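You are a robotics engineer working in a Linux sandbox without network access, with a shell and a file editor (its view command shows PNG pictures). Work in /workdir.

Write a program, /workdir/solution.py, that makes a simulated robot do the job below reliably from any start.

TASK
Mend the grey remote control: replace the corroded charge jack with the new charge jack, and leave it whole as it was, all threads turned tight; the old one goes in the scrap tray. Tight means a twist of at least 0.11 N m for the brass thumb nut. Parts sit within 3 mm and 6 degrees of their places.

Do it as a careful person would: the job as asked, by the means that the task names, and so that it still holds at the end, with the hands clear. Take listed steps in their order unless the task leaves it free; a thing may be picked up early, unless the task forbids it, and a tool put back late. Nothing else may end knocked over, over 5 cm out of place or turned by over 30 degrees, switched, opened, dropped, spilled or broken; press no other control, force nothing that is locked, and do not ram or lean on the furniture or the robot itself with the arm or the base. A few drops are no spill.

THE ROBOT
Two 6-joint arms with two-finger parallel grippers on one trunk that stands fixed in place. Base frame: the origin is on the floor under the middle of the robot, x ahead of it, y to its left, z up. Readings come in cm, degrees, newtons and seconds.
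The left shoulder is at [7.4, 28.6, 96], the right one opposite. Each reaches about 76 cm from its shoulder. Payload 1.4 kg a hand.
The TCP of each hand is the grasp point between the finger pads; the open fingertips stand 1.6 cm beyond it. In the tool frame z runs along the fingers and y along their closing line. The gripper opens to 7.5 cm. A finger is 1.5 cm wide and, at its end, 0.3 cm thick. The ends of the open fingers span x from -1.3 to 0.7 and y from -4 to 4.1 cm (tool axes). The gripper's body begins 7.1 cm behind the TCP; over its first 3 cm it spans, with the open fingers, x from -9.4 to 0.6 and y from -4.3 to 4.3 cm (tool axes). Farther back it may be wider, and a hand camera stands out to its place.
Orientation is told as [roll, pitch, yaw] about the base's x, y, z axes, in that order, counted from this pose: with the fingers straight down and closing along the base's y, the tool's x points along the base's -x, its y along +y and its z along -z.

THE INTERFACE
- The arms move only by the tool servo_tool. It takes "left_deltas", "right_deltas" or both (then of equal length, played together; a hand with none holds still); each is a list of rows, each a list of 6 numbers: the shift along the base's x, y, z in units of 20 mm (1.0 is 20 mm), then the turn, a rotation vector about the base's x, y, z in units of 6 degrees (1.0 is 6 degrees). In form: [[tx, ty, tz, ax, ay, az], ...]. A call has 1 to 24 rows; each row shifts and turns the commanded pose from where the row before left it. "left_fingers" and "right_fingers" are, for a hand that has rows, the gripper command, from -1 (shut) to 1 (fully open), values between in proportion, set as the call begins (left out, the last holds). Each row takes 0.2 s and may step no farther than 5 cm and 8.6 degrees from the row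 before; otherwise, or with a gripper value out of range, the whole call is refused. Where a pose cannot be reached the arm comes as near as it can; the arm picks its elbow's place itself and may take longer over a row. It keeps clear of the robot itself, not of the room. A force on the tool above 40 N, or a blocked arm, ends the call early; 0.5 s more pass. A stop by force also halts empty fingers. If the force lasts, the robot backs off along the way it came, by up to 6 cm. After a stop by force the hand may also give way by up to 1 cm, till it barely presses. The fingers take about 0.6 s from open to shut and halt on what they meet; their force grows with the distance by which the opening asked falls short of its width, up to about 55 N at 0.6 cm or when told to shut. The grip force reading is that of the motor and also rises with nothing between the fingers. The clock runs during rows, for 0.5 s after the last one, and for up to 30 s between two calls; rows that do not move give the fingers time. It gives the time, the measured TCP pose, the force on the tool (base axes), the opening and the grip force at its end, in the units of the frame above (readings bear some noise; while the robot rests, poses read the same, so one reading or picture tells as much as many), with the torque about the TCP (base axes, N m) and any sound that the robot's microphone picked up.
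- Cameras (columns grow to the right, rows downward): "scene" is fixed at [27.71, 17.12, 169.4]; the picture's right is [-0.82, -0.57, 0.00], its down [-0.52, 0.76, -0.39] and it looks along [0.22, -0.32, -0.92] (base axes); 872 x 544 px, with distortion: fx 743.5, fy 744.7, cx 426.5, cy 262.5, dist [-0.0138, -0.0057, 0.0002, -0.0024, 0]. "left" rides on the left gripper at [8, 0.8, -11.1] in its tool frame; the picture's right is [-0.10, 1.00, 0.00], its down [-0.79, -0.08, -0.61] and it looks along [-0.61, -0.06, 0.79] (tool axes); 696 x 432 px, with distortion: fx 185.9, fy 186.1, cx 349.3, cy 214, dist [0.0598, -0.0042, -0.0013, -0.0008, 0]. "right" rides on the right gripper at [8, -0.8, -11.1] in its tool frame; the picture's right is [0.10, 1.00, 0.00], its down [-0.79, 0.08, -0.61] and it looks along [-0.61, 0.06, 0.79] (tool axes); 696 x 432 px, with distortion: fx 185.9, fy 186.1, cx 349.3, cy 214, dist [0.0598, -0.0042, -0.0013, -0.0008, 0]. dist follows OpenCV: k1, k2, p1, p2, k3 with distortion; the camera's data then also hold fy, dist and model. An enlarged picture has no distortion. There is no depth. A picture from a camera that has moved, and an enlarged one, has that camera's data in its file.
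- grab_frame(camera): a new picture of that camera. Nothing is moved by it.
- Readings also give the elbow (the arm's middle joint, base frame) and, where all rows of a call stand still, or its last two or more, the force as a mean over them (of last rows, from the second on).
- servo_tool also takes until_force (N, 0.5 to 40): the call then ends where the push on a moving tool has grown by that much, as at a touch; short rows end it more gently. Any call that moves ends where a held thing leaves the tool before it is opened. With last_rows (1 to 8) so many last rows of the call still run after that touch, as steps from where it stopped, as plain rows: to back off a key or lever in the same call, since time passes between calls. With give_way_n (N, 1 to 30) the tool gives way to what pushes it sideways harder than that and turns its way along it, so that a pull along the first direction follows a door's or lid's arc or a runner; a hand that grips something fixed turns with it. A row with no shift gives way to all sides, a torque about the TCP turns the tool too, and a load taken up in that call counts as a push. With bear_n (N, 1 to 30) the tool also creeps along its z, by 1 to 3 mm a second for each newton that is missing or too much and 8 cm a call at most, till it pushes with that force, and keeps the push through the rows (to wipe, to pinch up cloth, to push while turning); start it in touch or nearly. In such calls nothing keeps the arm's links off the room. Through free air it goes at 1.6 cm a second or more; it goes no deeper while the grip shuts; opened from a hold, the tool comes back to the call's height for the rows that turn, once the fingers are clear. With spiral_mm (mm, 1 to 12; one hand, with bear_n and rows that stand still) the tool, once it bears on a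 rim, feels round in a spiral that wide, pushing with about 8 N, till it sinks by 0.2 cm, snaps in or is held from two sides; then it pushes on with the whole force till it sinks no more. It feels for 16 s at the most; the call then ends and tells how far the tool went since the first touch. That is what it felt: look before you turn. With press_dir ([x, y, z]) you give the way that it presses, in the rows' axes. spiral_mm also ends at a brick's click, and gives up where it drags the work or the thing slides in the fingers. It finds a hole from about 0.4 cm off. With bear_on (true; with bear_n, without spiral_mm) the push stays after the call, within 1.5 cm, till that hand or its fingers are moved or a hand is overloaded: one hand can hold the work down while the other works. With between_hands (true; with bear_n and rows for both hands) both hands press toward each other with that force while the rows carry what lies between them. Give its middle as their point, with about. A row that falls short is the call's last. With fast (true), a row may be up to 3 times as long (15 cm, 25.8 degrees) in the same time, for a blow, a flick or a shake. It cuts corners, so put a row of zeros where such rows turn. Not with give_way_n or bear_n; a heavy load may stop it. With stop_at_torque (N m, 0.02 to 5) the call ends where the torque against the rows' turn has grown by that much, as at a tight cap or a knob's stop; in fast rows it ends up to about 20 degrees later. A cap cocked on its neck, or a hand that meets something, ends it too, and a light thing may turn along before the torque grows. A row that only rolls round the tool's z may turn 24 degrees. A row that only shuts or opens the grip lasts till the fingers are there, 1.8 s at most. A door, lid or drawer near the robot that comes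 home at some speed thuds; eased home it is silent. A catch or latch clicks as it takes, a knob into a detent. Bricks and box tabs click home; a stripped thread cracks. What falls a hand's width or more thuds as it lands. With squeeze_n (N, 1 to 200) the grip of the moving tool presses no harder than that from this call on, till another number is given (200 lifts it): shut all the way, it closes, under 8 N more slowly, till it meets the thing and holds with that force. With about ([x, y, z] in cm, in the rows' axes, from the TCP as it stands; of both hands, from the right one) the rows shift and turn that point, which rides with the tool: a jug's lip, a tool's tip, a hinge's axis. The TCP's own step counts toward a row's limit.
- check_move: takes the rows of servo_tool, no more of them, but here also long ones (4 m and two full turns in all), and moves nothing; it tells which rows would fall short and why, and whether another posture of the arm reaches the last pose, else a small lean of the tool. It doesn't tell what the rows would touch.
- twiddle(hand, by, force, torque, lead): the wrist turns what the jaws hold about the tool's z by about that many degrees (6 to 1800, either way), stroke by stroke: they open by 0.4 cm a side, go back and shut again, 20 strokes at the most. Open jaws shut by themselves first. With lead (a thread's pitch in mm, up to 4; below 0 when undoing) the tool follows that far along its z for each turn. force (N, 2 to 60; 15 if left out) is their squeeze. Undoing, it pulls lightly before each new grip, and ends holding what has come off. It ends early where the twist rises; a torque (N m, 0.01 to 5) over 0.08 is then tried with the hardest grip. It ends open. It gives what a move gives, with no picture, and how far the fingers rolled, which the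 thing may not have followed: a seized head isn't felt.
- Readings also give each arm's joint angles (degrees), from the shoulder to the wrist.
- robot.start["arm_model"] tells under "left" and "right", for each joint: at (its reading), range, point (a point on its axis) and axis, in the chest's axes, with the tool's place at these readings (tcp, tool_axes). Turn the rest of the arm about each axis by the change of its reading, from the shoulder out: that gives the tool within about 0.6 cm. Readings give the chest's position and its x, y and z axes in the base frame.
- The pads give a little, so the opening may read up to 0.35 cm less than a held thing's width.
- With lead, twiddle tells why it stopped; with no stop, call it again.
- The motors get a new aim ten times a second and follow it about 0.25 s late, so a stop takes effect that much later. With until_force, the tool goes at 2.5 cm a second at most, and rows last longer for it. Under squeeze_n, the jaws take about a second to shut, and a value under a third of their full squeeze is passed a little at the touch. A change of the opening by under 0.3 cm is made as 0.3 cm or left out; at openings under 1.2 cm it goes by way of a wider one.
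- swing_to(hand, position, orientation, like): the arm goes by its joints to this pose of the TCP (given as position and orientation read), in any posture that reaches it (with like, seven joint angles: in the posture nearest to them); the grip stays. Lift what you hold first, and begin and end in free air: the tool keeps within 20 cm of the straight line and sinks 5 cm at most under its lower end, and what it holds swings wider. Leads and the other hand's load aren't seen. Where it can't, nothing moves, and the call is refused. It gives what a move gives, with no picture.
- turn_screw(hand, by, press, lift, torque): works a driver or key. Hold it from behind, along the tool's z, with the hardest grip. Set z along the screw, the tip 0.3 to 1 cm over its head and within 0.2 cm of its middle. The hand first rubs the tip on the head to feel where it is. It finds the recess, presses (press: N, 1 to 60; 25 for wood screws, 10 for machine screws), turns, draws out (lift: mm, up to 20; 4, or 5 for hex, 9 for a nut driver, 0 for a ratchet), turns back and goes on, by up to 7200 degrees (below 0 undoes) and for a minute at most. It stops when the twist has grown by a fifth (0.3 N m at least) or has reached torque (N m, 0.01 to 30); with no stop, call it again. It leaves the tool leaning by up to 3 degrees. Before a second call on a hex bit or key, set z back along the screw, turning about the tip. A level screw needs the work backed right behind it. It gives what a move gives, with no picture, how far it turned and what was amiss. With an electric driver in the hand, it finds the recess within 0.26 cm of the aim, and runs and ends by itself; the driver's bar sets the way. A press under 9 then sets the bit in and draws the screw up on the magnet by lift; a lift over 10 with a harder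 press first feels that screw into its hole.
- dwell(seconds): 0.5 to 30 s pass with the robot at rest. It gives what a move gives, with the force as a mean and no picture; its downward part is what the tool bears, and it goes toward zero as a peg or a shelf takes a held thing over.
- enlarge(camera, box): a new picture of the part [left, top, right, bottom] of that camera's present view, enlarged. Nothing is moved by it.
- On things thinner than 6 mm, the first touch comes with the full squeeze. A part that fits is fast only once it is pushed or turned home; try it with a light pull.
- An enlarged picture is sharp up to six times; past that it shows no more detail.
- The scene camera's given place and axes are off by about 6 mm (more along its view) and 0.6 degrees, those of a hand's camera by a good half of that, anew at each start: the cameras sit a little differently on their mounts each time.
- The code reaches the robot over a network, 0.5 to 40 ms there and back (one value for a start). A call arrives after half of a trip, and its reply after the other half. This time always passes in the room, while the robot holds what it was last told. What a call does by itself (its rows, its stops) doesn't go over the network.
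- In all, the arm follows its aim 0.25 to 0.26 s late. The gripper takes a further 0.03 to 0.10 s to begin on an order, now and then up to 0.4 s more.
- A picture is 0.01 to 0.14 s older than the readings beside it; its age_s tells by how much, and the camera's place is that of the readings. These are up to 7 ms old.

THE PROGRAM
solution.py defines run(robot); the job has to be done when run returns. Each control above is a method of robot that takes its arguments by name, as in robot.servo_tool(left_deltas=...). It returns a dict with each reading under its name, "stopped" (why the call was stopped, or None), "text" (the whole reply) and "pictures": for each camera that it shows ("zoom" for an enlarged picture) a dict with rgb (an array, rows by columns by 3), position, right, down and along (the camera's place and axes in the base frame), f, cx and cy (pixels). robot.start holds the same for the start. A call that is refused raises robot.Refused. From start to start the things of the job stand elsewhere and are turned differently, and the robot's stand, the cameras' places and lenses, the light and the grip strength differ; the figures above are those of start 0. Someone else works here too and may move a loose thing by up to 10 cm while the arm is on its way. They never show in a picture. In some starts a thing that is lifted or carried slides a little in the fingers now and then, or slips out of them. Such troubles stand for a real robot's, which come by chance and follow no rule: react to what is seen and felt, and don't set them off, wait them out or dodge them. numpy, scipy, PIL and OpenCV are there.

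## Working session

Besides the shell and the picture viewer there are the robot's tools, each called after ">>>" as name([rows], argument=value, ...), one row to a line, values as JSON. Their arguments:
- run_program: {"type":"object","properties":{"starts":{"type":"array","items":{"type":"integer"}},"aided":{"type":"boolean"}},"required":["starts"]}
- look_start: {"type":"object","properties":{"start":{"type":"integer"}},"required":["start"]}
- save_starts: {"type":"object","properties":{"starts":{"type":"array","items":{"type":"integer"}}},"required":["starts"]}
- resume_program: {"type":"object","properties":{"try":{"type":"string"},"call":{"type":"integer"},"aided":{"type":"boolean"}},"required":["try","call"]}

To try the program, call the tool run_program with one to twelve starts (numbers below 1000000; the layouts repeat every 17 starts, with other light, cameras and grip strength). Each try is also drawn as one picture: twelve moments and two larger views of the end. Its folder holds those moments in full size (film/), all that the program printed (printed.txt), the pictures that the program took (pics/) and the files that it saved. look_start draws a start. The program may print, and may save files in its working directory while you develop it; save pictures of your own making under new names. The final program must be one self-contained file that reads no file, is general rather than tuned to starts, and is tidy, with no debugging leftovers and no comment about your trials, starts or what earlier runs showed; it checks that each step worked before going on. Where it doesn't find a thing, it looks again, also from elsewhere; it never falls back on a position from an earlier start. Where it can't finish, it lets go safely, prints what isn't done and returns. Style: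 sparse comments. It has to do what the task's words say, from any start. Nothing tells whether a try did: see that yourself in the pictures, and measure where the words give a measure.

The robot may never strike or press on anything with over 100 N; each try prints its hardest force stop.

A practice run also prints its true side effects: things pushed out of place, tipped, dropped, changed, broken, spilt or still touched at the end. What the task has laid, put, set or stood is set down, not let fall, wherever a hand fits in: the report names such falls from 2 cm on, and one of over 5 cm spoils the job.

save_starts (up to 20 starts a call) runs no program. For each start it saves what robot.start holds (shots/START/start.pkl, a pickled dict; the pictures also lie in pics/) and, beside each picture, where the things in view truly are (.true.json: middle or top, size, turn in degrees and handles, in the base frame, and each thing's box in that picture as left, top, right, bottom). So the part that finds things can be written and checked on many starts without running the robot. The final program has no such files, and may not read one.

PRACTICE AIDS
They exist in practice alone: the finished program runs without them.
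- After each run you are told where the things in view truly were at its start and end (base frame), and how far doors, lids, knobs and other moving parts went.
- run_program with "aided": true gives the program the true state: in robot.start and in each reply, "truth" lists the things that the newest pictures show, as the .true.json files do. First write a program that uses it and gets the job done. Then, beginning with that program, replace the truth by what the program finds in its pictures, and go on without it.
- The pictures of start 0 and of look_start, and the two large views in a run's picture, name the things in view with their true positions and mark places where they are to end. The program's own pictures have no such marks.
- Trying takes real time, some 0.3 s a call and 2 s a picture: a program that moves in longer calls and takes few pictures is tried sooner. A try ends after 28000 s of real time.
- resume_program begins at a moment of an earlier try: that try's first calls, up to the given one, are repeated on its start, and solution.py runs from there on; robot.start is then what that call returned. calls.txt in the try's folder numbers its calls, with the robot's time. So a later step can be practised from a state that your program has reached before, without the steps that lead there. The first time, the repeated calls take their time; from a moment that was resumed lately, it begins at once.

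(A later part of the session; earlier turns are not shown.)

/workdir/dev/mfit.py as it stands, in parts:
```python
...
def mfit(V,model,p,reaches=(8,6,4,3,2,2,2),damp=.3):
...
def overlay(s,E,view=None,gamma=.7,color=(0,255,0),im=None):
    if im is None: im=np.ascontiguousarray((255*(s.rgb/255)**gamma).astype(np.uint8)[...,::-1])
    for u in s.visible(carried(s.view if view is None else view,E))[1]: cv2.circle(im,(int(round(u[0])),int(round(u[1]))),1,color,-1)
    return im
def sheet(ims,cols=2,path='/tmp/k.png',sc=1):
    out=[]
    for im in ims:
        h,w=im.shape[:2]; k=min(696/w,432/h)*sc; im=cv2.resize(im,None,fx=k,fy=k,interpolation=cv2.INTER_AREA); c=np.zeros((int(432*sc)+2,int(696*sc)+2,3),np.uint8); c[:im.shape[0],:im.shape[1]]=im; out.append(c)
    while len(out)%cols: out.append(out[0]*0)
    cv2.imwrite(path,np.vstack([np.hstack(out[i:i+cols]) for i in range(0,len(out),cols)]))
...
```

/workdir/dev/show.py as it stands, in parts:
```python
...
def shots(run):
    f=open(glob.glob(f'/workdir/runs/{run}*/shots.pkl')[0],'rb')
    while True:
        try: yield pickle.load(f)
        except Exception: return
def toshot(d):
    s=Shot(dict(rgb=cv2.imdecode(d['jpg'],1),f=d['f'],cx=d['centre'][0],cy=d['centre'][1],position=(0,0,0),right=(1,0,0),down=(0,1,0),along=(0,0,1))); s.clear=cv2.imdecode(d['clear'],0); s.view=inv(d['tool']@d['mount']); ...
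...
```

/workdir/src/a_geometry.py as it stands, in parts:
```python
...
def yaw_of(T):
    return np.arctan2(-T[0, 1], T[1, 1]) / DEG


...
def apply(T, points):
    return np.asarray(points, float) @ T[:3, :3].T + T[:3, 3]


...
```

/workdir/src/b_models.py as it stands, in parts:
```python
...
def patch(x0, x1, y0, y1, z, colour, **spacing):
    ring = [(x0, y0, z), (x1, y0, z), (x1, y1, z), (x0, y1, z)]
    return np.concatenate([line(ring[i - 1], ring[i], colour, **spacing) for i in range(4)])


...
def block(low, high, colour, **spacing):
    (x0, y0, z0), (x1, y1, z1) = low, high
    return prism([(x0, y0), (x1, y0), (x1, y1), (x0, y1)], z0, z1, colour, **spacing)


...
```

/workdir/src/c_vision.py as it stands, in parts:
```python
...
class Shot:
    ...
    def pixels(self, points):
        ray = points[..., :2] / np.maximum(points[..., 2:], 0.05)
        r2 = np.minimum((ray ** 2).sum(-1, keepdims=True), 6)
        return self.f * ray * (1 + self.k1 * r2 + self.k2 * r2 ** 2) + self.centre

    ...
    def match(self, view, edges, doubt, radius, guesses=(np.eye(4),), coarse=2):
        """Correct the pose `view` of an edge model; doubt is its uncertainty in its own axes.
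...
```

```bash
    job,index=pickle.load(open(path,'rb')); job.robot=robot; r=robot.dwell(seconds=0.5)
    for a in job.arms: a.robot=robot; a.note(r)
    for p,n in zip(job.parts,make_parts()): p.__dict__.update(dict(n.__dict__,pose=p.pose))
    return job,index
def dev_run(robot,resume=None,stop=99,attempts=4,skip=()):
    import traceback,os
    robot=Counted(robot,int(resume.split('job')[-1][:-4]) if resume else 0); t0=time.time()
    job,first=load_job(robot,'/workdir/runs/'+resume) if resume else (Repair(robot),0)
    out=[]
    try:
        for i,(title,step) in enumerate(job.steps()):
            if i<first or i>stop or i in skip: continue
            save_job(job,i); print('=====',i,title,robot.n,file=LOGF); out.append(f'{i}@{robot.n}')
            for k in range(attempts):
                try:
                    if k: job.recover()
                    step(); break
                except Trouble as e: out.append(f'[{robot.n} {e}]'); print('TROUBLE',e,file=LOGF); save_job(job,i)
            else: out.append('GAVE UP'); break
    except Exception: out.append(traceback.format_exc()[-900:])
    print(*out,'real %.0fs'%(time.time()-t0))
E
python - <<'E'
s=open('/workdir/dev/devtools.py').read()
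s=s.replace("        if isinstance(v,Shot): continue\n","        if isinstance(v,Shot): keep_shot(arm,v,tag); continue\n")
s+='''
def keep_shot(arm,s,tag):
    import os; os.makedirs('shots',exist_ok=True)
    d=dict(jpg=cv2.imencode('.jpg',s.rgb.astype(np.uint8),[1,95,cv2.IMWRITE_JPEG_SAMPLING_FACTOR,cv2.IMWRITE_JPEG_SAMPLING_FACTOR_444])[1],clear=cv2.imencode('.png',s.clear)[1],f=s.f,centre=s.centre,tool=arm.tool,mount=arm.mount,w=arm.width,held=arm.held,tag=tag,n=arm.robot.n,h=arm.name,last=getattr(s,'last',None))
    pickle.dump(d,SHOTF); SHOTF.flush()
SHOTF=open('shots.pkl','ab')
_match=Shot.match
def _m(s,view,edges,*a,**k):
    r=_match(s,view,edges,*a,**k); s.last=dict(view=view,edges=edges.astype(np.float32) if len(edges)!=len(REMOTE_EDGES) else None,a=a,r=r,uv=s.visible(carried(view@r[0],edges))[1].astype(np.float32)); return r
Shot.match=_m
'''
s=s.replace("import os; os.makedirs('shots',exist_ok=True)\n    ","")
open('/workdir/dev/devtools.py','w').write(s)
open('/workdir/dev/show.py','w').write('''# show.py RUN selector(python expr on n,tag,h) cols scale
import sys,glob; sys.path.insert(0,'/workdir/dev')
from mfit import *
def shots(run):
    f=open(glob.glob(f'/workdir/runs/{run}*/shots.pkl')[0],'rb')
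    while True:
        try: yield pickle.load(f)
        except Exception: return
def toshot(d):
    s=Shot(dict(rgb=cv2.imdecode(d['jpg'],1),f=d['f'],cx=d['centre'][0],cy=d['centre'][1],position=(0,0,0),right=(1,0,0),down=(0,1,0),along=(0,0,1))); s.clear=cv2.imdecode(d['clear'],0); s.view=inv(d['tool']@d['mount']); return s
def draw(d,marks=True):
    im=np.ascontiguousarray((255*(cv2.imdecode(d['jpg'],1)/255)**.75).astype(np.uint8)[...,::-1])
    if d['last'] and marks:
        for u in d['last']['uv']: cv2.circle(im,(int(round(u[0])),int(round(u[1]))),1,(0,255,0),-1)
    cv2.putText(im,'%d %s %s %s'%(d['n'],d['h'][0],d['tag'],'%.2f'%d['last']['r'][1] if d['last'] else ''),(4,22),0,.8,(0,255,255),2); return im
if __name__=='__main__':
    D=[d for r in sys.argv[1].split(',') for d in shots(r) if eval(sys.argv[2],dict(d,share=d['last']['r'][1] if d['last'] else 0))]; print(len(D),[d['n'] for d in D])
    sheet([draw(d) for d in D[:24]],int(sys.argv[3]),sc=float(sys.argv[4]))
''')
E
cat > solution.py <<'E'
import sys; sys.path.insert(0,'/workdir/dev')
from lib import *
def run(robot):
    dev_run(robot,attempts=2)
E
cat > /tmp/plan.py <<'E'
import sys,json,os,time; sys.path.insert(0,'/workdir/dev'); os.chdir('/tmp')
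import lib
from lib import *
class Rb: truth={}
def fmt(T): 
    p=apply(T,TIPS); e=Rotation.from_matrix((T@FINGERS_DOWN)[:3,:3]).as_euler('yxz',degrees=True); return '(%.0f %.0f y%.0f p%.0f r%.0f)'%(p[0],p[1],e[2],e[0],e[1])
for s in range(17):
    st=pickle.load(open(f'/workdir/shots/{s}/start.pkl','rb')); T={}; r=Rb(); r.start=st; t0=time.time()
    for c in ('scene','left','right'):
        for t in json.load(open(f'/workdir/shots/{s}/pics/000_{c}.true.json'))['things']:
            if 'centre' in t: T[t['name']]=t
    W=flat(*(np.array(T['grey remote control']['centre'][:2])-(6,4.17)),75.2)
    J=Repair(r); out=[]
    for a in J.arms: a.locate(W)
    for p in (J.new,J.tray): t=T[NAMES[p.name]]; p.pose=inv(W)@flat(*t['centre'][:2],75.2,t['yaw']+90)
    def sd(arm,goal): out.append(arm.name[0]+fmt(goal)); arm.load.pose=goal@arm.held; arm.load=None
    J.set_down=sd
    try:
        out.append(str([int(v) for v in J.stroke_ends()]))
        for p in J.parts[:3]:
            pi=J.seat_pitch(J.right,p); J.right.load=p; p.pose=None; J.right.held=inv(p.grip(pi)); J.park(J.right)
        pi=J.seat_pitch(J.left,J.new); out.append('| jack')
        for k in range(2):
            hand,G,rolled,grip,fits=J.choose(J.grip_options(J.left,J.new,pi),3.1,J.new); out.append(hand.name[0].upper()+fmt(G)+'%.1f'%clearance(apply(G,hand_points(3.1)),J.obstacles(J.new)))
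            if fits: break
            hand.load=J.new; J.new.pose=None; hand.held=inv(grip); J.park(hand,(J.left,pi))
    except Trouble as e: out.append(str(e))
    print(s,*out,'%.0fs'%(time.time()-t0))
E
python /tmp/plan.py
```

```text
0 [-75, 120] r(-5 -16 y90 p-11 r0) r(1 -17 y90 p-11 r0) r(8 -17 y90 p-11 r0) | jack L(-4 20 y-99 p-11 r0)1.9 l(-2 22 y-0 p-11 r0) L(-2 22 y-90 p-15 r0)1.6 1s
1 [-60, 145] r(-5 -16 y90 p-11 r0) r(1 -17 y90 p-11 r0) r(8 -17 y90 p-11 r0) | jack L(1 21 y-54 p-11 r0)3.0 l(-1 24 y90 p-11 r0) L(-1 24 y-90 p-11 r0)1.5 1s
2 [-65, 140] r(-5 -16 y90 p-11 r0) r(1 -17 y90 p-11 r0) r(8 -17 y90 p-11 r0) | jack L(-6 5 y-36 p-38 r0)1.4 l(-2 22 y-120 p-38 r0) L(-2 22 y-30 p-11 r-0)4.2 2s
3 [-70, 135] r(-5 -16 y90 p-11 r0) r(1 -17 y90 p-11 r0) r(8 -17 y90 p-15 r0) | jack L(-0 18 y34 p-11 r0)0.6 1s
4 [-75, 120] r(-5 -16 y90 p-11 r0) r(1 -17 y90 p-11 r0) r(8 -17 y90 p-11 r0) | jack L(-3 18 y14 p-15 r0)0.6 1s
5 [-75, 120] r(-5 -16 y90 p-11 r0) r(1 -17 y90 p-11 r0) r(8 -17 y90 p-11 r0) | jack L(-6 12 y34 p-38 r0)1.1 l(-2 22 y60 p-38 r0) L(-2 22 y-120 p-15 r0)3.4 1s
6 [-65, 140] r(-5 -16 y90 p-11 r0) r(1 -17 y90 p-11 r0) r(8 -17 y90 p-11 r0) | jack L(7 16 y-122 p-38 r0)1.2 l(-2 22 y-120 p-38 r0) L(-2 22 y-30 p-11 r-0)3.3 2s
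7 [-75, 115] r(-5 -16 y90 p-11 r0) r(1 -17 y90 p-11 r0) r(8 -17 y90 p-11 r0) | jack L(2 19 y-92 p-11 r0)1.4 l(-2 22 y-0 p-11 r0) L(-2 22 y-90 p-15 r0)4.0 1s
8 [-75, 120] r(-5 -16 y90 p-11 r0) r(1 -17 y90 p-11 r0) r(8 -17 y90 p-11 r0) | jack L(4 18 y49 p-15 r0)0.3 1s
9 [-65, 140] r(-5 -16 y90 p-11 r0) r(1 -17 y90 p-11 r0) r(8 -17 y90 p-15 r0) | jack L(-5 11 y6 p-38 r0)1.1 l(-3 21 y-0 p-38 r0) L(-3 21 y-90 p-11 r0)1.9 1s
10 [-75, 115] r(-5 -16 y90 p-11 r0) r(1 -17 y90 p-11 r0) r(8 -17 y90 p-11 r0) | jack L(10 16 y-91 p-38 r-0)1.1 l(-2 22 y-120 p-38 r0) L(-2 22 y-30 p-15 r0)4.8 2s
11 [-75, 125] r(-5 -16 y90 p-11 r0) r(1 -17 y90 p-11 r0) r(8 -17 y90 p-11 r0) | jack L(8 17 y-87 p-25 r0)0.7 l(-2 22 y60 p-25 r0) L(-2 22 y-120 p-11 r0)3.5 1s
12 [-75, 130] r(-5 -16 y90 p-11 r0) r(1 -17 y90 p-11 r0) r(8 -17 y90 p-11 r0) | jack L(7 17 y-80 p-38 r0)1.9 l(2 19 y-120 p-38 r0) L(2 19 y-30 p-11 r-0)1.8 3s
13 [-75, 130] r(-5 -16 y90 p-11 r0) r(1 -17 y90 p-11 r0) r(8 -17 y90 p-11 r0) | jack L(2 21 y-129 p-11 r0)2.5 l(-2 22 y-0 p-11 r0) L(-2 22 y-90 p-11 r0)3.5 1s
14 [-65, 140] r(-5 -16 y90 p-11 r0) r(1 -17 y90 p-11 r0) r(8 -17 y90 p-15 r0) | jack L(-5 22 y23 p-11 r0)4.3 1s
15 [-75, 130] r(-5 -16 y90 p-11 r0) r(1 -17 y90 p-11 r0) r(8 -17 y90 p-11 r0) | jack L(-6 3 y-18 p-38 r0)1.9 l(-1 22 y60 p-38 r0) L(-1 22 y-120 p-11 r0)3.4 1s
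16 [-70, 135] r(-5 -16 y90 p-11 r0) r(1 -17 y90 p-11 r0) r(8 -17 y90 p-15 r0) | jack L(-6 16 y-104 p-11 r0)0.9 1s
```

>>> run_program(starts=[2], aided=true)

```text
start 2: the program ran to its end; ended at 489 s after 323 calls; force stops 0; side effects: none; picture: runs/028_start2/film.png
truly, at the start (base frame, cm): yellow battery pack middle [36.9, 3.0, 81.5], turned -90.0 degrees; red pack clamp middle [36.9, -3.3, 82.4], turned -90.0 degrees; new charge jack middle [31.3, -0.1, 75.9], turned 54.0 degrees; brass thumb nut middle [36.9, -5.4, 83.2], turned -90.0 degrees; scrap tray top [47.0, 18.3, 75.6], turned -90.0 degrees; grey remote control middle [42.9, -1.2, 79.4], turned -90.0 degrees; scrap tray middle [47.0, 18.3, 76.1], turned -90.0 degrees; repair board middle [42.5, -3.2, 76.2], turned -90.0 degrees; orange t-shirt middle [60.8, -47.6, 77.7], its own corners (two of the hem, then the upper outer ends) [[62.8, -53.1, 74.3], [59.1, -47.7, 74.1], [62.5, -38.3, 74.1], [65.7, -45.5, 74.1]], the middle of its top edge [62.5, -43.7, 79.3], 17% lying open; blue lead middle [57.6, -64.5, 74.3]
truly, at the end (base frame, cm): yellow battery pack middle [44.9, -22.3, 76.6], turned -90.0 degrees; red pack clamp middle [37.4, -21.2, 76.1], turned -90.0 degrees; new charge jack middle [31.3, -0.1, 75.9], turned 54.0 degrees; brass thumb nut middle [31.6, -21.3, 75.9], turned -50.0 degrees; corroded charge jack middle [46.9, 17.7, 76.3], turned -90.0 degrees; scrap tray top [47.0, 18.3, 75.6], turned -90.0 degrees; grey remote control middle [43.0, -1.1, 79.4], turned -90.0 degrees; repair board middle [42.5, -3.2, 76.2], turned -90.0 degrees; scrap tray middle [47.0, 18.3, 76.1], turned -90.0 degrees; orange t-shirt middle [60.8, -47.6, 77.7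], its own corners (two of the hem, then the upper outer ends) [[62.8, -53.1, 74.3], [59.1, -47.7, 74.1], [62.5, -38.3, 74.1], [65.7, -45.5, 74.1]], the middle of its top edge [62.5, -43.7, 79.3], 17% lying open; blue lead middle [57.6, -64.5, 74.3]; repair leaflet middle [75.2, -3.9, 87.3], turned -106.0 degrees
truly, parts that move: brown carton right bottom flap turns from 90 (shut) to 0 (open) degrees: -0 at the start, -0 to -0 on the way, -0 at the end; brown carton back bottom flap turns from 90 (shut) to 0 (open) degrees: 0 at the start, 0 to 0 on the way, 0 at the end; brown carton right wall turns from 90 (shut) to 0 (open) degrees: 2 at the start, 2 to 2 on the way, 2 at the end; brown carton back wall turns from 90 (shut) to 0 (open) degrees: 178 at the start, 178 to 178 on the way, 178 at the end; brown carton right top flap turns from 90 (shut) to 0 (open) degrees: -0 at the start, -0 to -0 on the way, -0 at the end; brown carton back top flap turns from 90 (shut) to 0 (open) degrees: 0 at the start, 0 to 0 on the way, 0 at the end
0@0 1@18 2@151 3@192 [207 the battery pack does not lift] 4@228 5@278 [301 the new jack has moved] [323 the new jack has moved] GAVE UP real 637s
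```

```bash
cd /workdir && L=runs/028_start2/log.txt; grep -v nudge $L | awk '$1<32 || $1=="====="' | cut -c1-150 | head -50; echo; grep -E "undone" $L | cut -d' ' -f4- | tr '\n' ' '; echo; awk '$1>=135 && $1<=230' $L | grep -v nudge | cut -c1-150
```

```text
===== 0 find the remote control 0
1 r travel [-0.12 0.08 -0.49 0.40 0.89 0.04]
2 l travel [0.31 0.07 0.15 -0.10 -0.50 0.29]
3 l spot 27.71 [37.28 -4.57 75.20 0.00 0.00 8.00]
4 l fix [-2.14 -0.99 0.09 0.07 2.07 6.94] 0.91 414
5 l blob [8.20 -17.70] [23.70 16.80]
5 l blob [19.90 -8.02] [0.75 0.30]
5 l blob [19.90 -6.60] [0.90 0.30]
5 l blob [19.90 -5.03] [0.75 0.30]
5 l blob [19.90 -3.53] [0.75 0.30]
5 l blob [19.90 -2.10] [0.90 0.30]
5 l blob [19.90 -0.60] [0.90 0.30]
5 l blob [19.90 0.83] [0.75 0.30]
5 l blob [-5.55 4.99] [2.29 1.54]
6 l sight new jack [-5.58 5.04 -0.40 -0.32 -0.03 144.02] 0.56 1.00 T(-5.60 5.27 0.00 y144 t0)
6 l blob [19.90 8.02] [1.05 0.30]
6 l blob [19.90 9.38] [1.05 0.30]
6 l blob [19.75 18.08] [15.45 0.60]
6 l blob [10.30 23.77] [9.45 8.10]
7 l sight scrap tray [10.06 23.61 -0.02 0.54 1.49 0.26] 0.86 1.00 T(10.10 23.67 -0.00 y-0 t0)
7 l blob [19.67 30.15] [0.30 0.75]
8 l travel [0.16 -0.05 0.18 -0.17 -0.42 0.13]
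9 l fingers [-0.04 -0.01 -0.03 -0.02 0.08 -0.03] 0.90 111
10 l travel [-0.11 0.07 -0.34 -0.21 0.80 -0.22]
11 r travel [0.08 0.04 0.15 0.10 -0.70 -0.09]
12 r spot 22.48 [36.47 -5.95 75.20 0.00 0.00 -8.00]
13 r fix [-1.83 0.48 0.05 -0.59 2.57 -5.63] 0.89 404
14 r blob [19.60 -23.25] [5.70 0.90]
14 r blob [19.83 -9.15] [14.40 0.45]
14 r blob [19.90 -1.05] [0.90 0.30]
14 r blob [19.90 0.22] [0.75 0.30]
14 r blob [19.90 1.58] [0.75 0.30]
14 r blob [-5.53 5.56] [2.34 1.57]
15 r sight new jack [-5.57 5.38 -0.23 -0.20 0.09 144.51] 0.60 1.00 T(-5.60 5.27 0.00 y144 t0)
15 r blob [19.90 8.40] [0.60 0.30]
15 r blob [19.90 9.52] [0.75 0.30]
15 r blob [19.90 11.02] [0.75 0.30]
15 r blob [19.90 12.38] [0.75 0.30]
15 r blob [19.90 13.73] [0.75 0.30]
15 r blob [19.90 15.07] [0.75 0.30]
15 r blob [19.90 16.50] [0.60 0.30]
15 r blob [10.15 23.92] [12.75 19.80]
15 r blob [1.97 19.95] [1.20 3.75]
16 r sight new jack [2.45 19.07 -0.07 0.03 -0.00 90.48] 0.31 0.74 T(-5.60 5.27 0.00 y144 t0)
16 r blob [-3.50 30.08] [0.45 6.00]
17 r travel [0.02 -0.04 0.03 -0.11 0.07 -0.15]
18 r fingers [-0.03 -0.22 -0.02 -0.12 0.03 0.15] 0.89 110
===== 1 take the thumb nut off 18
20 r travel [-0.12 -0.06 -0.04 -0.27 0.33 -0.05]
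21 r fix [0.02 -0.29 -0.01 -0.41 0.02 -0.11] 0.86 342

T(0.00 -0.03 7.30 y-154 t0) T(0.00 -0.13 7.40 y51 t0) T(0.00 -0.13 7.40 y-106 t0) T(-0.10 -0.03 7.50 y99 t0) T(0.00 -0.03 7.50 y-60 t0) T(0.00 -0.03 7.60 y149 t0) T(0.00 -0.03 7.60 y-8 t0) T(0.00 -0.03 7.70 y-162 t0) T(0.00 -0.03 7.70 y42 t0) T(0.00 -0.03 7.70 y-112 t0) T(-0.10 -0.03 7.80 y90 t0) 
136 r fix [0.03 -0.02 0.03 0.03 -0.10 0.10] 0.81 302
138 r grip 1.66 32.60
139 r undone T(-0.10 -0.03 7.80 y90 t0)
140 r fix [0.02 -0.02 0.01 0.15 0.02 0.16] 0.78 298
141 r go [0.10 0.06 0.13 0.15 -0.13 -0.04]
142 r fix [-0.02 0.02 -0.04 -0.02 -0.01 -0.04] 0.80 309
143 r go [0.13 0.09 0.21 0.15 -0.13 -0.04]
143 r park thumb nut [-5.00 -16.00 0.00 0.00 0.00 0.00]
145 r travel [0.05 0.15 0.29 0.18 -0.14 0.48]
146 r load [-0.01 0.01 0.11 0.00 -0.04 -0.01] 0.94 31 [-5.06 -16.12 1.10 -0.15 0.13 -0.47] T(-5.20 -16.13 1.40 y39 t0)
147 r go [0.04 -0.07 -0.45 0.19 -0.04 0.10]
149 r grip 2.77 0.00
150 r go [-0.07 -0.06 -0.16 -0.28 0.50 -0.11]
151 r sight thumb nut [-5.13 -15.90 -0.20 -0.02 0.11 -0.09] 0.84 1.00 T(-5.30 -15.83 0.00 y40 t0)
153 r travel [-0.08 -0.18 -0.21 -0.33 0.27 -0.26]
154 r fix [-0.00 -0.00 -0.04 0.09 0.06 0.08] 0.82 333
155 r go [0.15 0.10 0.20 0.08 -0.22 0.28]
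156 r fix [0.01 -0.05 0.02 -0.04 -0.09 0.05] 0.78 290
158 r fix [0.02 -0.01 0.02 0.01 -0.00 0.02] 0.78 286
159 r go [0.12 0.02 -0.09 0.20 0.02 -0.24]
160 r fix [-0.06 0.05 0.02 -0.02 -0.06 -0.03] 0.74 244
164 r fix [0.06 -0.03 0.00 0.03 -0.02 0.11] 0.75 243
168 r fix [-0.01 0.00 -0.01 0.02 -0.03 -0.09] 0.74 241
172 r fix [-0.10 0.06 0.02 -0.02 0.09 -0.10] 0.74 241
176 r fix [0.03 0.01 -0.04 0.03 -0.02 -0.01] 0.75 243
180 r grip 1.70 32.70
181 r fix [0.01 -0.03 0.02 -0.11 -0.10 -0.00] 0.77 275
182 r go [0.11 0.06 0.21 0.19 -0.11 -0.01]
183 r fix [-0.02 0.01 -0.01 0.05 0.07 -0.02] 0.77 288
184 r go [0.14 0.19 0.28 0.13 -0.37 0.02]
184 r park pack clamp [1.00 -18.00 0.00 0.00 0.00 0.00]
186 r travel [0.19 0.08 0.16 -0.25 -0.04 0.05]
187 r load [-0.09 0.00 0.15 -0.03 -0.75 0.04] 0.95 95 [0.80 -17.95 1.20 1.00 0.08 -0.08] T(0.60 -17.93 1.52 y-0 t1)
188 r go [0.22 0.03 -0.46 0.30 -0.35 0.52]
190 r grip 2.81 0.00
191 r go [0.03 -0.02 0.04 0.01 0.10 -0.08]
192 r sight pack clamp [0.76 -17.91 -0.29 -0.23 0.09 -0.47] 0.97 1.00 T(0.60 -17.83 0.02 y-0 t0)
194 r travel [0.09 -0.18 -0.39 -0.53 0.14 0.05]
195 r fix [-0.00 0.08 -0.10 0.14 -0.08 0.04] 0.88 290
196 r go [0.08 0.05 -0.06 0.06 0.29 0.05]
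197 r fix [-0.05 0.06 0.02 -0.01 -0.04 0.00] 0.84 273
198 r go [-0.02 0.13 -0.04 0.29 -0.01 0.09]
199 r fix [0.04 -0.06 0.01 -0.01 0.14 0.04] 0.78 234
200 r grip 2.81 34.70
201 r fix [-0.02 0.03 -0.01 0.02 0.04 -0.00] 0.82 239
202 r go [-0.03 -0.05 0.67 0.10 -0.00 -0.10]
203 r fix [-0.06 -0.02 -0.04 0.08 -0.11 -0.08] 0.82 236
206 r grip 3.92 0.10
207 r go [0.03 0.10 0.21 0.19 -0.11 0.09]
210 r travel [-0.03 -0.02 -0.23 -0.06 0.20 -0.03]
211 r fix [0.03 0.07 0.04 -0.23 -0.03 -0.05] 0.87 291
212 r go [-0.03 0.02 -0.06 0.15 0.01 0.19]
213 r fix [0.03 -0.04 0.01 0.08 0.02 0.16] 0.84 272
214 r go [0.02 0.01 -0.09 0.03 0.06 0.04]
215 r fix [0.01 0.00 0.00 0.11 0.04 -0.00] 0.80 238
216 r grip 2.81 35.30
217 r fix [-0.01 0.01 -0.00 -0.02 -0.02 0.01] 0.81 233
218 r go [0.00 -0.01 0.11 0.20 -0.11 -0.02]
219 r fix [-0.03 -0.00 -0.07 0.08 -0.06 -0.03] 0.82 244
220 r go [0.03 -0.02 0.13 0.18 -0.12 -0.07]
220 r park battery pack [8.00 -17.00 0.00 0.00 0.00 0.00]
222 r travel [-0.14 0.01 -0.35 -0.12 0.54 0.31]
223 r load [-0.12 -0.00 -0.19 -0.14 -0.43 -0.10] 0.96 103 [8.17 -16.90 2.06 0.55 -0.43 -0.18] T(8.00 -16.83 2.50 y-0 t1)
224 r go [-0.11 0.02 -0.19 0.07 0.14 0.03]
226 r grip 3.92 0.00
227 r go [0.20 0.00 0.29 0.09 -0.30 -0.06]
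228 r sight battery pack [8.10 -16.95 -0.34 -0.20 0.28 0.01] 0.90 1.00 T(8.10 -16.83 -0.00 y-0 t0)
230 r travel [0.03 0.01 -0.44 0.39 0.60 0.20]
```

```bash
cd /workdir && L=runs/028_start2/log.txt; awk '$1>=278 && $1<=303' $L | grep -v nudge | cut -c1-150; python dev/show.py 028 "tag in('sight','load','fingers') and n<303" 5 .48
```

```text
278 l sight corroded jack [10.61 22.21 -0.28 0.00 0.01 12.07] 0.08 1.00 T(10.00 22.97 0.40 y-0 t0)
280 l travel [0.06 -0.01 0.35 -0.57 -0.74 0.13]
281 l fix [-0.06 0.10 -0.01 -0.26 -0.07 0.09] 0.92 417
282 l blob [8.50 -12.15] [27.90 23.10]
282 l blob [0.55 -16.35] [9.60 2.40]
282 l blob [-5.38 -15.90] [3.00 1.65]
282 l blob [-5.54 5.12] [2.28 1.53]
283 l sight new jack [-5.55 5.10 -0.45 -0.26 -0.02 143.72] 0.57 1.00 T(-5.60 5.17 0.00 y144 t0)
283 l blob [19.83 16.73] [18.75 0.45]
283 l blob [10.45 23.70] [9.30 8.10]
284 l travel [0.01 -0.08 0.25 -0.30 -0.38 -0.18]
285 l fix [0.14 0.05 -0.03 0.24 -0.02 0.08] 0.91 379
286 l blob [-2.82 -25.50] [12.15 1.20]
286 l blob [0.55 -16.80] [9.30 2.70]
286 l blob [19.60 -14.55] [8.40 0.90]
286 l blob [-5.38 -15.90] [3.30 1.65]
286 l blob [-5.56 5.06] [2.33 1.59]
287 l sight new jack [-5.53 5.17 -0.23 0.01 -0.20 143.47] 0.59 1.00 T(-5.60 5.17 0.00 y144 t0)
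287 l blob [19.75 23.17] [14.25 0.60]
287 l blob [10.52 23.70] [9.30 8.25]
288 l travel [-0.33 0.17 -0.38 0.37 0.84 -0.31]
289 l fix [-0.13 0.00 -0.07 -0.25 0.12 -0.04] 0.90 282
290 l blob [-6.50 -25.20] [1.80 4.80]
291 l sight new jack [-5.12 -26.82 0.16 0.26 -0.04 86.04] 0.23 0.60 T(-5.60 5.17 0.00 y144 t0)
291 l blob [19.83 -11.47] [24.15 0.45]
291 l blob [-5.55 -16.15] [3.59 1.85]
291 l blob [-0.65 -15.23] [0.75 0.60]
291 l blob [-5.77 4.89] [2.54 1.46]
292 l sight new jack [-5.70 4.99 -0.32 -0.44 0.25 143.30] 0.73 0.81 T(-5.60 5.17 0.00 y144 t0)
292 l blob [10.38 23.40] [9.30 7.35]
292 l choose 3.67 1.48 [-6.51 5.57 1.91 0.56 -38.25 -37.04]
294 l travel [0.21 -0.13 0.21 -0.57 -0.24 -0.02]
295 l fix [0.59 -0.57 -0.36 -0.39 0.80 0.23] 0.37 103
296 l fix [0.22 -0.40 -0.17 0.85 -0.19 -0.70] 0.67 185
297 l sight new jack [-5.25 5.30 -0.07 -0.34 0.37 142.35] 0.56 0.73 T(-5.60 5.17 0.00 y144 t0)
298 l go [0.04 -0.19 0.14 -0.42 -0.20 -0.00]
301 l sight new jack [-5.05 5.14 -0.14 -0.31 0.32 140.17] 0.40 0.50 T(-5.60 5.17 0.00 y144 t0)
21 [6, 7, 9, 15, 16, 18, 146, 151, 187, 192, 223, 228, 271, 273, 278, 283, 287, 291, 292, 297, 301]
```

View /tmp/k.png

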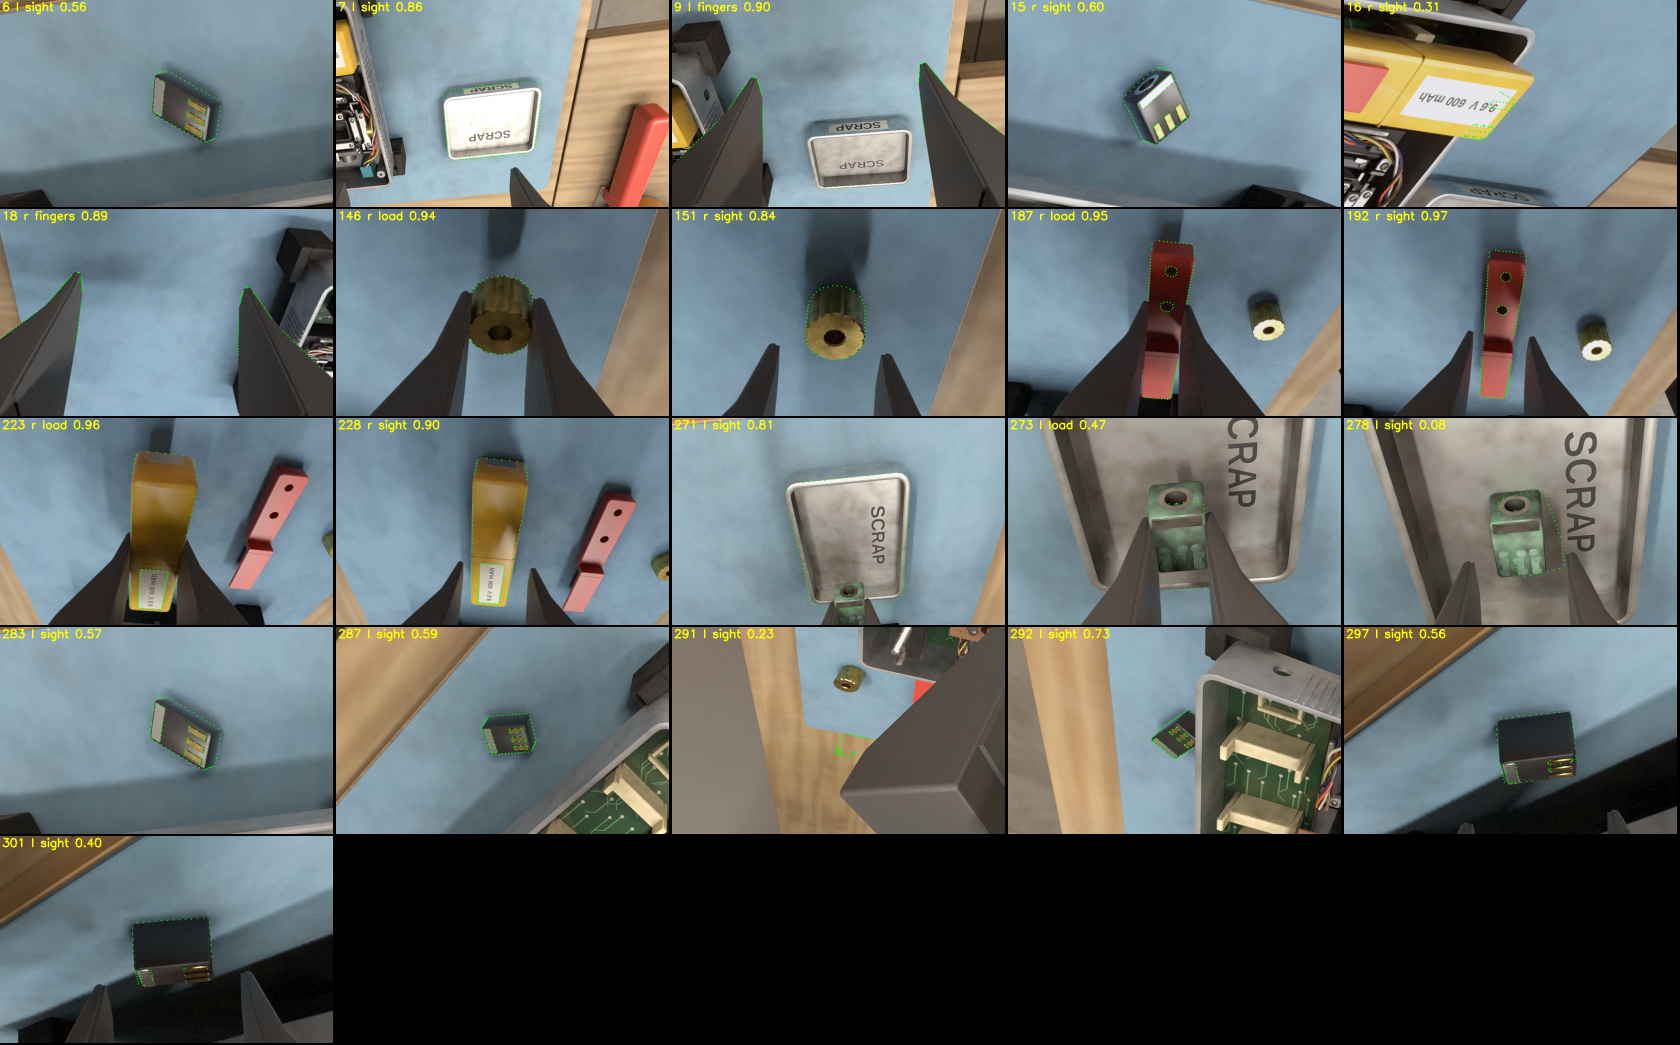

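```bash
cd /workdir && L=runs/028_start2/log.txt; awk '$1>=159 && $1<=180' $L | grep nudge | cut -c1-150; awk '$1>=230 && $1<=277' $L | cut -c1-140; cat > /tmp/j.py <<'E'
import sys; sys.path.insert(0,'/workdir/dev')
from show import *
D=[d for d in shots('028') if d['tag']=='sight' and d['n'] in (6,15,283,287,292,297,301)]
def jack(w=.73,l=1.09,h=1.35,b=0.,mix=(.3,-.2,-1)): return block((-w,-l,b),(w,l,h),mix,margin=.15)
def marks(bx=.65,b0=.636,b1=.982,cw=.11,c0=-.991,c1=-.294,sp=.457,z=1.41): return np.concatenate([patch(-bx,bx,b0,b1,z,LIGHT),*(patch(x-cw,x+cw,c0,c1,z,GOLD,margin=.06) for x in(-sp,0,sp))])
V=[]
for d in D:
    s=toshot(d); l=d['last']; out=[]
    for mix in (YELLOW,(.3,-.2,-1),(0,0,-1),DARK):
        E=np.concatenate([jack(mix=mix),marks()]); r=s.match(l['view'],E,*l['a']); out.append('%.2f/%d'%r[1:])
        if mix[0]==.3: s.view=l['view']@r[0]; P=d['tool']@d['mount']@s.view
    print(d['n'],l['a'][3],round(s.f),*out,P[:3,3],yaw_of(P)); V.append(s)
mfit(V,jack,dict(w=.73,l=1.09,h=1.35,b=0.)); mfit(V,marks,dict(bx=.65,b0=.636,b1=.982,cw=.11,c0=-.991,c1=-.294,sp=.457,z=1.41),reaches=(4,3,2,2))
ims=[]
for s in V[:6]:
    im=overlay(s,np.concatenate([jack(),marks()])); u,v=s.pixels(apply(s.view,(0,0,.7))).astype(int); ims.append(im[max(v-100,0):v+100,u-160:u+160])
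sheet(ims,3,sc=.8)
E
python /tmp/j.py
```

```text
161 r nudge [0.05 0.07 -0.12 0.16 0.14 -0.18] [0.00 0.00 0.00 -0.24 -0.12 0.00] [0.01 -0.09 0.12 -0.17 -0.01 0.03]
162 r nudge [-0.10 -0.01 -0.09 -0.04 0.34 -0.15] [0.00 0.00 0.00 -0.18 -0.09 0.00] [-0.07 0.11 -0.11 -0.27 -0.02 -0.03]
163 r nudge [-0.01 0.11 -0.09 0.16 0.14 -0.08] [0.00 0.00 0.00 0.19 -0.20 0.00] [-0.03 -0.04 0.07 0.24 0.02 0.03]
165 r nudge [0.04 0.02 -0.11 0.18 0.14 -0.30] [0.00 0.00 0.00 -0.11 -0.11 0.00] [0.05 -0.00 -0.02 0.03 -0.00 -0.05]
166 r nudge [0.01 0.01 -0.11 0.08 0.24 -0.28] [0.00 0.00 0.00 -0.14 0.00 0.21] [-0.02 -0.05 0.11 -0.19 -0.01 -0.00]
167 r nudge [-0.00 0.02 -0.12 0.08 0.24 -0.28] [0.00 0.00 0.00 0.00 0.00 0.09] [-0.02 -0.00 -0.02 0.03 -0.00 -0.02]
169 r nudge [0.04 -0.04 -0.09 0.11 0.20 -0.20] [0.00 0.00 0.00 0.00 -0.08 0.00] [0.11 0.03 -0.02 -0.02 0.01 0.11]
170 r nudge [0.05 -0.06 -0.10 0.21 0.20 -0.29] [0.00 0.00 0.00 0.00 0.13 0.00] [0.07 0.06 -0.12 0.13 0.07 -0.04]
171 r nudge [0.06 -0.07 -0.10 0.21 0.20 -0.29] [0.00 0.00 0.00 0.00 0.18 0.00] [0.02 -0.00 0.01 -0.01 0.00 0.02]
173 r nudge [0.02 0.04 -0.15 0.12 0.20 -0.20] [0.00 0.00 0.00 0.00 -0.08 0.00] [0.02 -0.10 0.06 0.04 0.00 0.02]
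174 r nudge [0.00 0.06 -0.15 0.12 0.20 -0.30] [0.00 0.00 0.00 0.00 0.00 -0.07] [-0.04 0.01 -0.02 0.03 -0.01 -0.14]
175 r nudge [0.03 -0.01 -0.14 -0.09 0.10 0.08] [0.00 0.00 0.00 -0.12 -0.13 0.24] [-0.01 -0.03 0.06 -0.16 -0.18 0.39]
177 r nudge [0.03 -0.04 -0.11 -0.07 0.07 0.08] [0.00 0.00 0.00 0.00 0.11 0.00] [0.00 -0.01 -0.01 0.02 0.00 0.00]
178 r nudge [-0.04 0.04 -0.11 0.13 0.16 0.11] [0.00 0.00 0.00 0.00 0.11 0.00] [-0.05 0.05 -0.07 0.09 0.21 -0.05]
179 r nudge [-0.06 0.03 -0.08 0.03 0.17 0.20] [0.00 0.00 0.00 0.00 -0.20 0.00] [-0.04 0.01 0.05 -0.14 -0.07 0.07]
230 r travel [0.03 0.01 -0.44 0.39 0.60 0.20]
232 l travel [-0.05 0.07 0.06 0.08 -0.21 0.20]
233 l fix [0.02 -0.23 -0.03 0.26 -0.41 -0.12] 0.82 244
234 l go [0.01 -0.07 -0.14 -0.21 0.06 -0.24]
235 l fix [-0.03 -0.01 0.03 0.06 0.00 0.04] 0.80 215
236 l go [-0.03 -0.06 -0.02 -0.20 0.11 -0.29]
237 l fix [-0.04 0.01 0.01 -0.14 -0.10 -0.17] 0.63 116
238 l nudge [-0.10 0.04 -0.02 0.09 0.21 -0.03] [0.00 0.00 0.00 -0.11 -0.30 0.00] [0.01 -0.04 0.08 -0.44 -0.19 -0.04]
239 l nudge [-0.08 0.05 -0.01 0.09 0.11 -0.00] [0.00 0.00 0.00 0.24 -0.09 0.00] [0.00 0.04 -0.07 0.11 -0.06 -0.01]
240 l fix [0.01 -0.04 -0.01 0.11 -0.01 0.07] 0.60 109
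241 l nudge [-0.05 0.02 -0.03 -0.12 0.11 -0.08] [0.00 0.00 0.00 0.29 -0.07 0.00] [0.06 -0.02 -0.04 0.26 0.10 0.03]
242 l fix [-0.05 0.03 -0.00 -0.16 0.03 0.01] 0.62 116
243 l grip 1.41 31.40
244 r travel [0.22 -0.13 0.43 0.59 -0.85 -0.06]
245 r fix [0.06 -0.14 0.25 0.08 0.32 0.12] 0.76 301
246 r go [0.23 0.20 0.43 0.70 -0.46 0.35]
247 r fix [-0.00 0.04 -0.00 -0.02 -0.01 0.10] 0.79 285
248 r nudge [0.06 -0.00 0.10 0.01 0.27 0.06] [0.00 -0.53 0.00 -0.55 -0.37 0.00] [0.05 -0.40 0.01 -0.55 -0.34 -0.02]
249 r fix [0.04 0.04 0.01 -0.07 0.07 -0.07] 0.79 294
250 r go [0.19 -0.05 -0.05 -0.01 -0.40 0.05]
251 r drive [-0.32 -0.01 -0.33 -0.61 0.36 0.36] [0.00 8.00 -22.00] [-0.50 -5.70 20.00] 0.00 
252 l grip 1.41 58.10
253 l drive [-0.03 -0.05 -0.09 0.00 -0.00 -0.10] (0, 0, 4) [3.50 -0.20 -4.50] 1.41 
254 l drive [0.04 0.02 -0.07 0.00 -0.20 -0.06] (0, 0, 6) [1.90 -0.80 -6.70] 1.41 
255 l drive [0.04 0.02 -0.05 0.10 -0.29 -0.04] (0, 0, 8) [2.70 -1.40 -7.80] 1.41 
256 l drive [0.06 0.03 -0.03 0.00 -0.30 -0.04] (0, 0, 10) [1.10 -0.40 -12.10] 1.41 
257 l drive [0.06 0.01 0.01 0.00 -0.30 -0.04] (0, 0, 12) [2.60 -1.20 -12.40] 1.41 
258 l drive [0.07 0.01 0.02 0.00 -0.39 -0.02] (0, 0, 14) [0.90 0.70 -12.10] 1.41 
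259 l drive [0.13 0.03 0.03 0.00 -0.39 0.08] (0, 0, 16) [0.50 0.50 -13.70] 1.41 
260 l drive [0.12 -0.00 0.06 -0.10 -0.39 0.08] (0, 0, 18) [2.00 -1.00 -14.90] 1.41 
261 l drive [0.15 0.02 0.09 0.00 -0.49 0.10] (0, 0, 20) [0.60 -1.00 -16.30] 1.41 
262 l drive [2.79 -2.06 6.23 -6.39 -8.48 0.08] (0, 0, 22) [0.90 0.20 0.50] 1.41 pop
264 l go [-0.03 0.13 -0.12 0.32 0.10 -0.21]
265 r drive [-0.06 0.14 -0.01 0.26 0.07 0.29] [0.00 0.00 0.00] [-0.60 -1.80 4.40] 0.00 
266 r go [0.10 0.06 0.26 0.24 -0.02 -0.01]
267 r go [0.01 -0.24 -0.04 -0.24 0.27 0.24]
268 l fix [0.18 0.06 -0.03 -0.01 0.19 -0.36] 0.69 190
268 l choose 0.00 5.09 [10.06 23.78 2.71 -0.00 -10.91 -90.00]
269 r travel [0.09 -0.01 -0.03 0.01 0.52 0.11]
270 l travel [-0.04 -0.10 -0.13 -0.11 0.11 0.04]
271 l sight scrap tray [10.29 23.00 0.06 0.58 1.11 -0.61] 0.81 0.94 T(10.10 23.67 -0.00 y-0 t0)
272 l travel [0.05 0.06 -0.08 0.13 -0.37 -0.25]
273 l load [-0.39 0.00 -0.46 -0.04 7.80 0.04] 0.47 9 [10.23 22.73 2.52 7.67 0.33 0.22] T(9.90 23.07 2.10 y1 t1)
274 l go [0.02 0.10 -0.58 0.12 -0.08 0.09]
276 l grip 2.52 0.10
277 l go [-0.04 0.05 0.29 -0.10 -0.20 0.04]
6 2 1124 0.55/55 0.63/63 0.65/65 0.68/68 [-5.573  5.011 -0.453] 143.94890853742555
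15 2 1107 0.58/58 0.66/66 0.67/67 0.68/68 [-5.571  5.419 -0.286] 144.1522097330535
283 2 1165 0.56/56 0.69/69 0.74/74 0.72/72 [-5.54   5.035 -0.566] 143.52963252884746
287 2 1139 0.55/55 0.82/82 0.82/82 0.82/82 [-5.516  5.104 -0.34 ] 143.51371229321515
292 2 1141 0.70/57 0.78/63 0.78/63 0.78/63 [-5.695  5.001 -0.309] 143.32433294548161
297 4 1123 0.56/41 0.73/53 0.73/53 0.74/54 [-5.088  5.182 -0.158] 142.06353978156727
301 4 1122 0.34/18 0.76/37 0.76/37 0.76/37 [-5.091  5.184 -0.105] 141.0647835778459
{'w': 0.729, 'l': 1.088, 'h': 1.341, 'b': 0.007} 205 304
{'bx': 0.652, 'b0': 0.638, 'b1': 0.983, 'cw': 0.101, 'c0': -0.987, 'c1': -0.319, 'sp': 0.456, 'z': 1.41} 255 286
```

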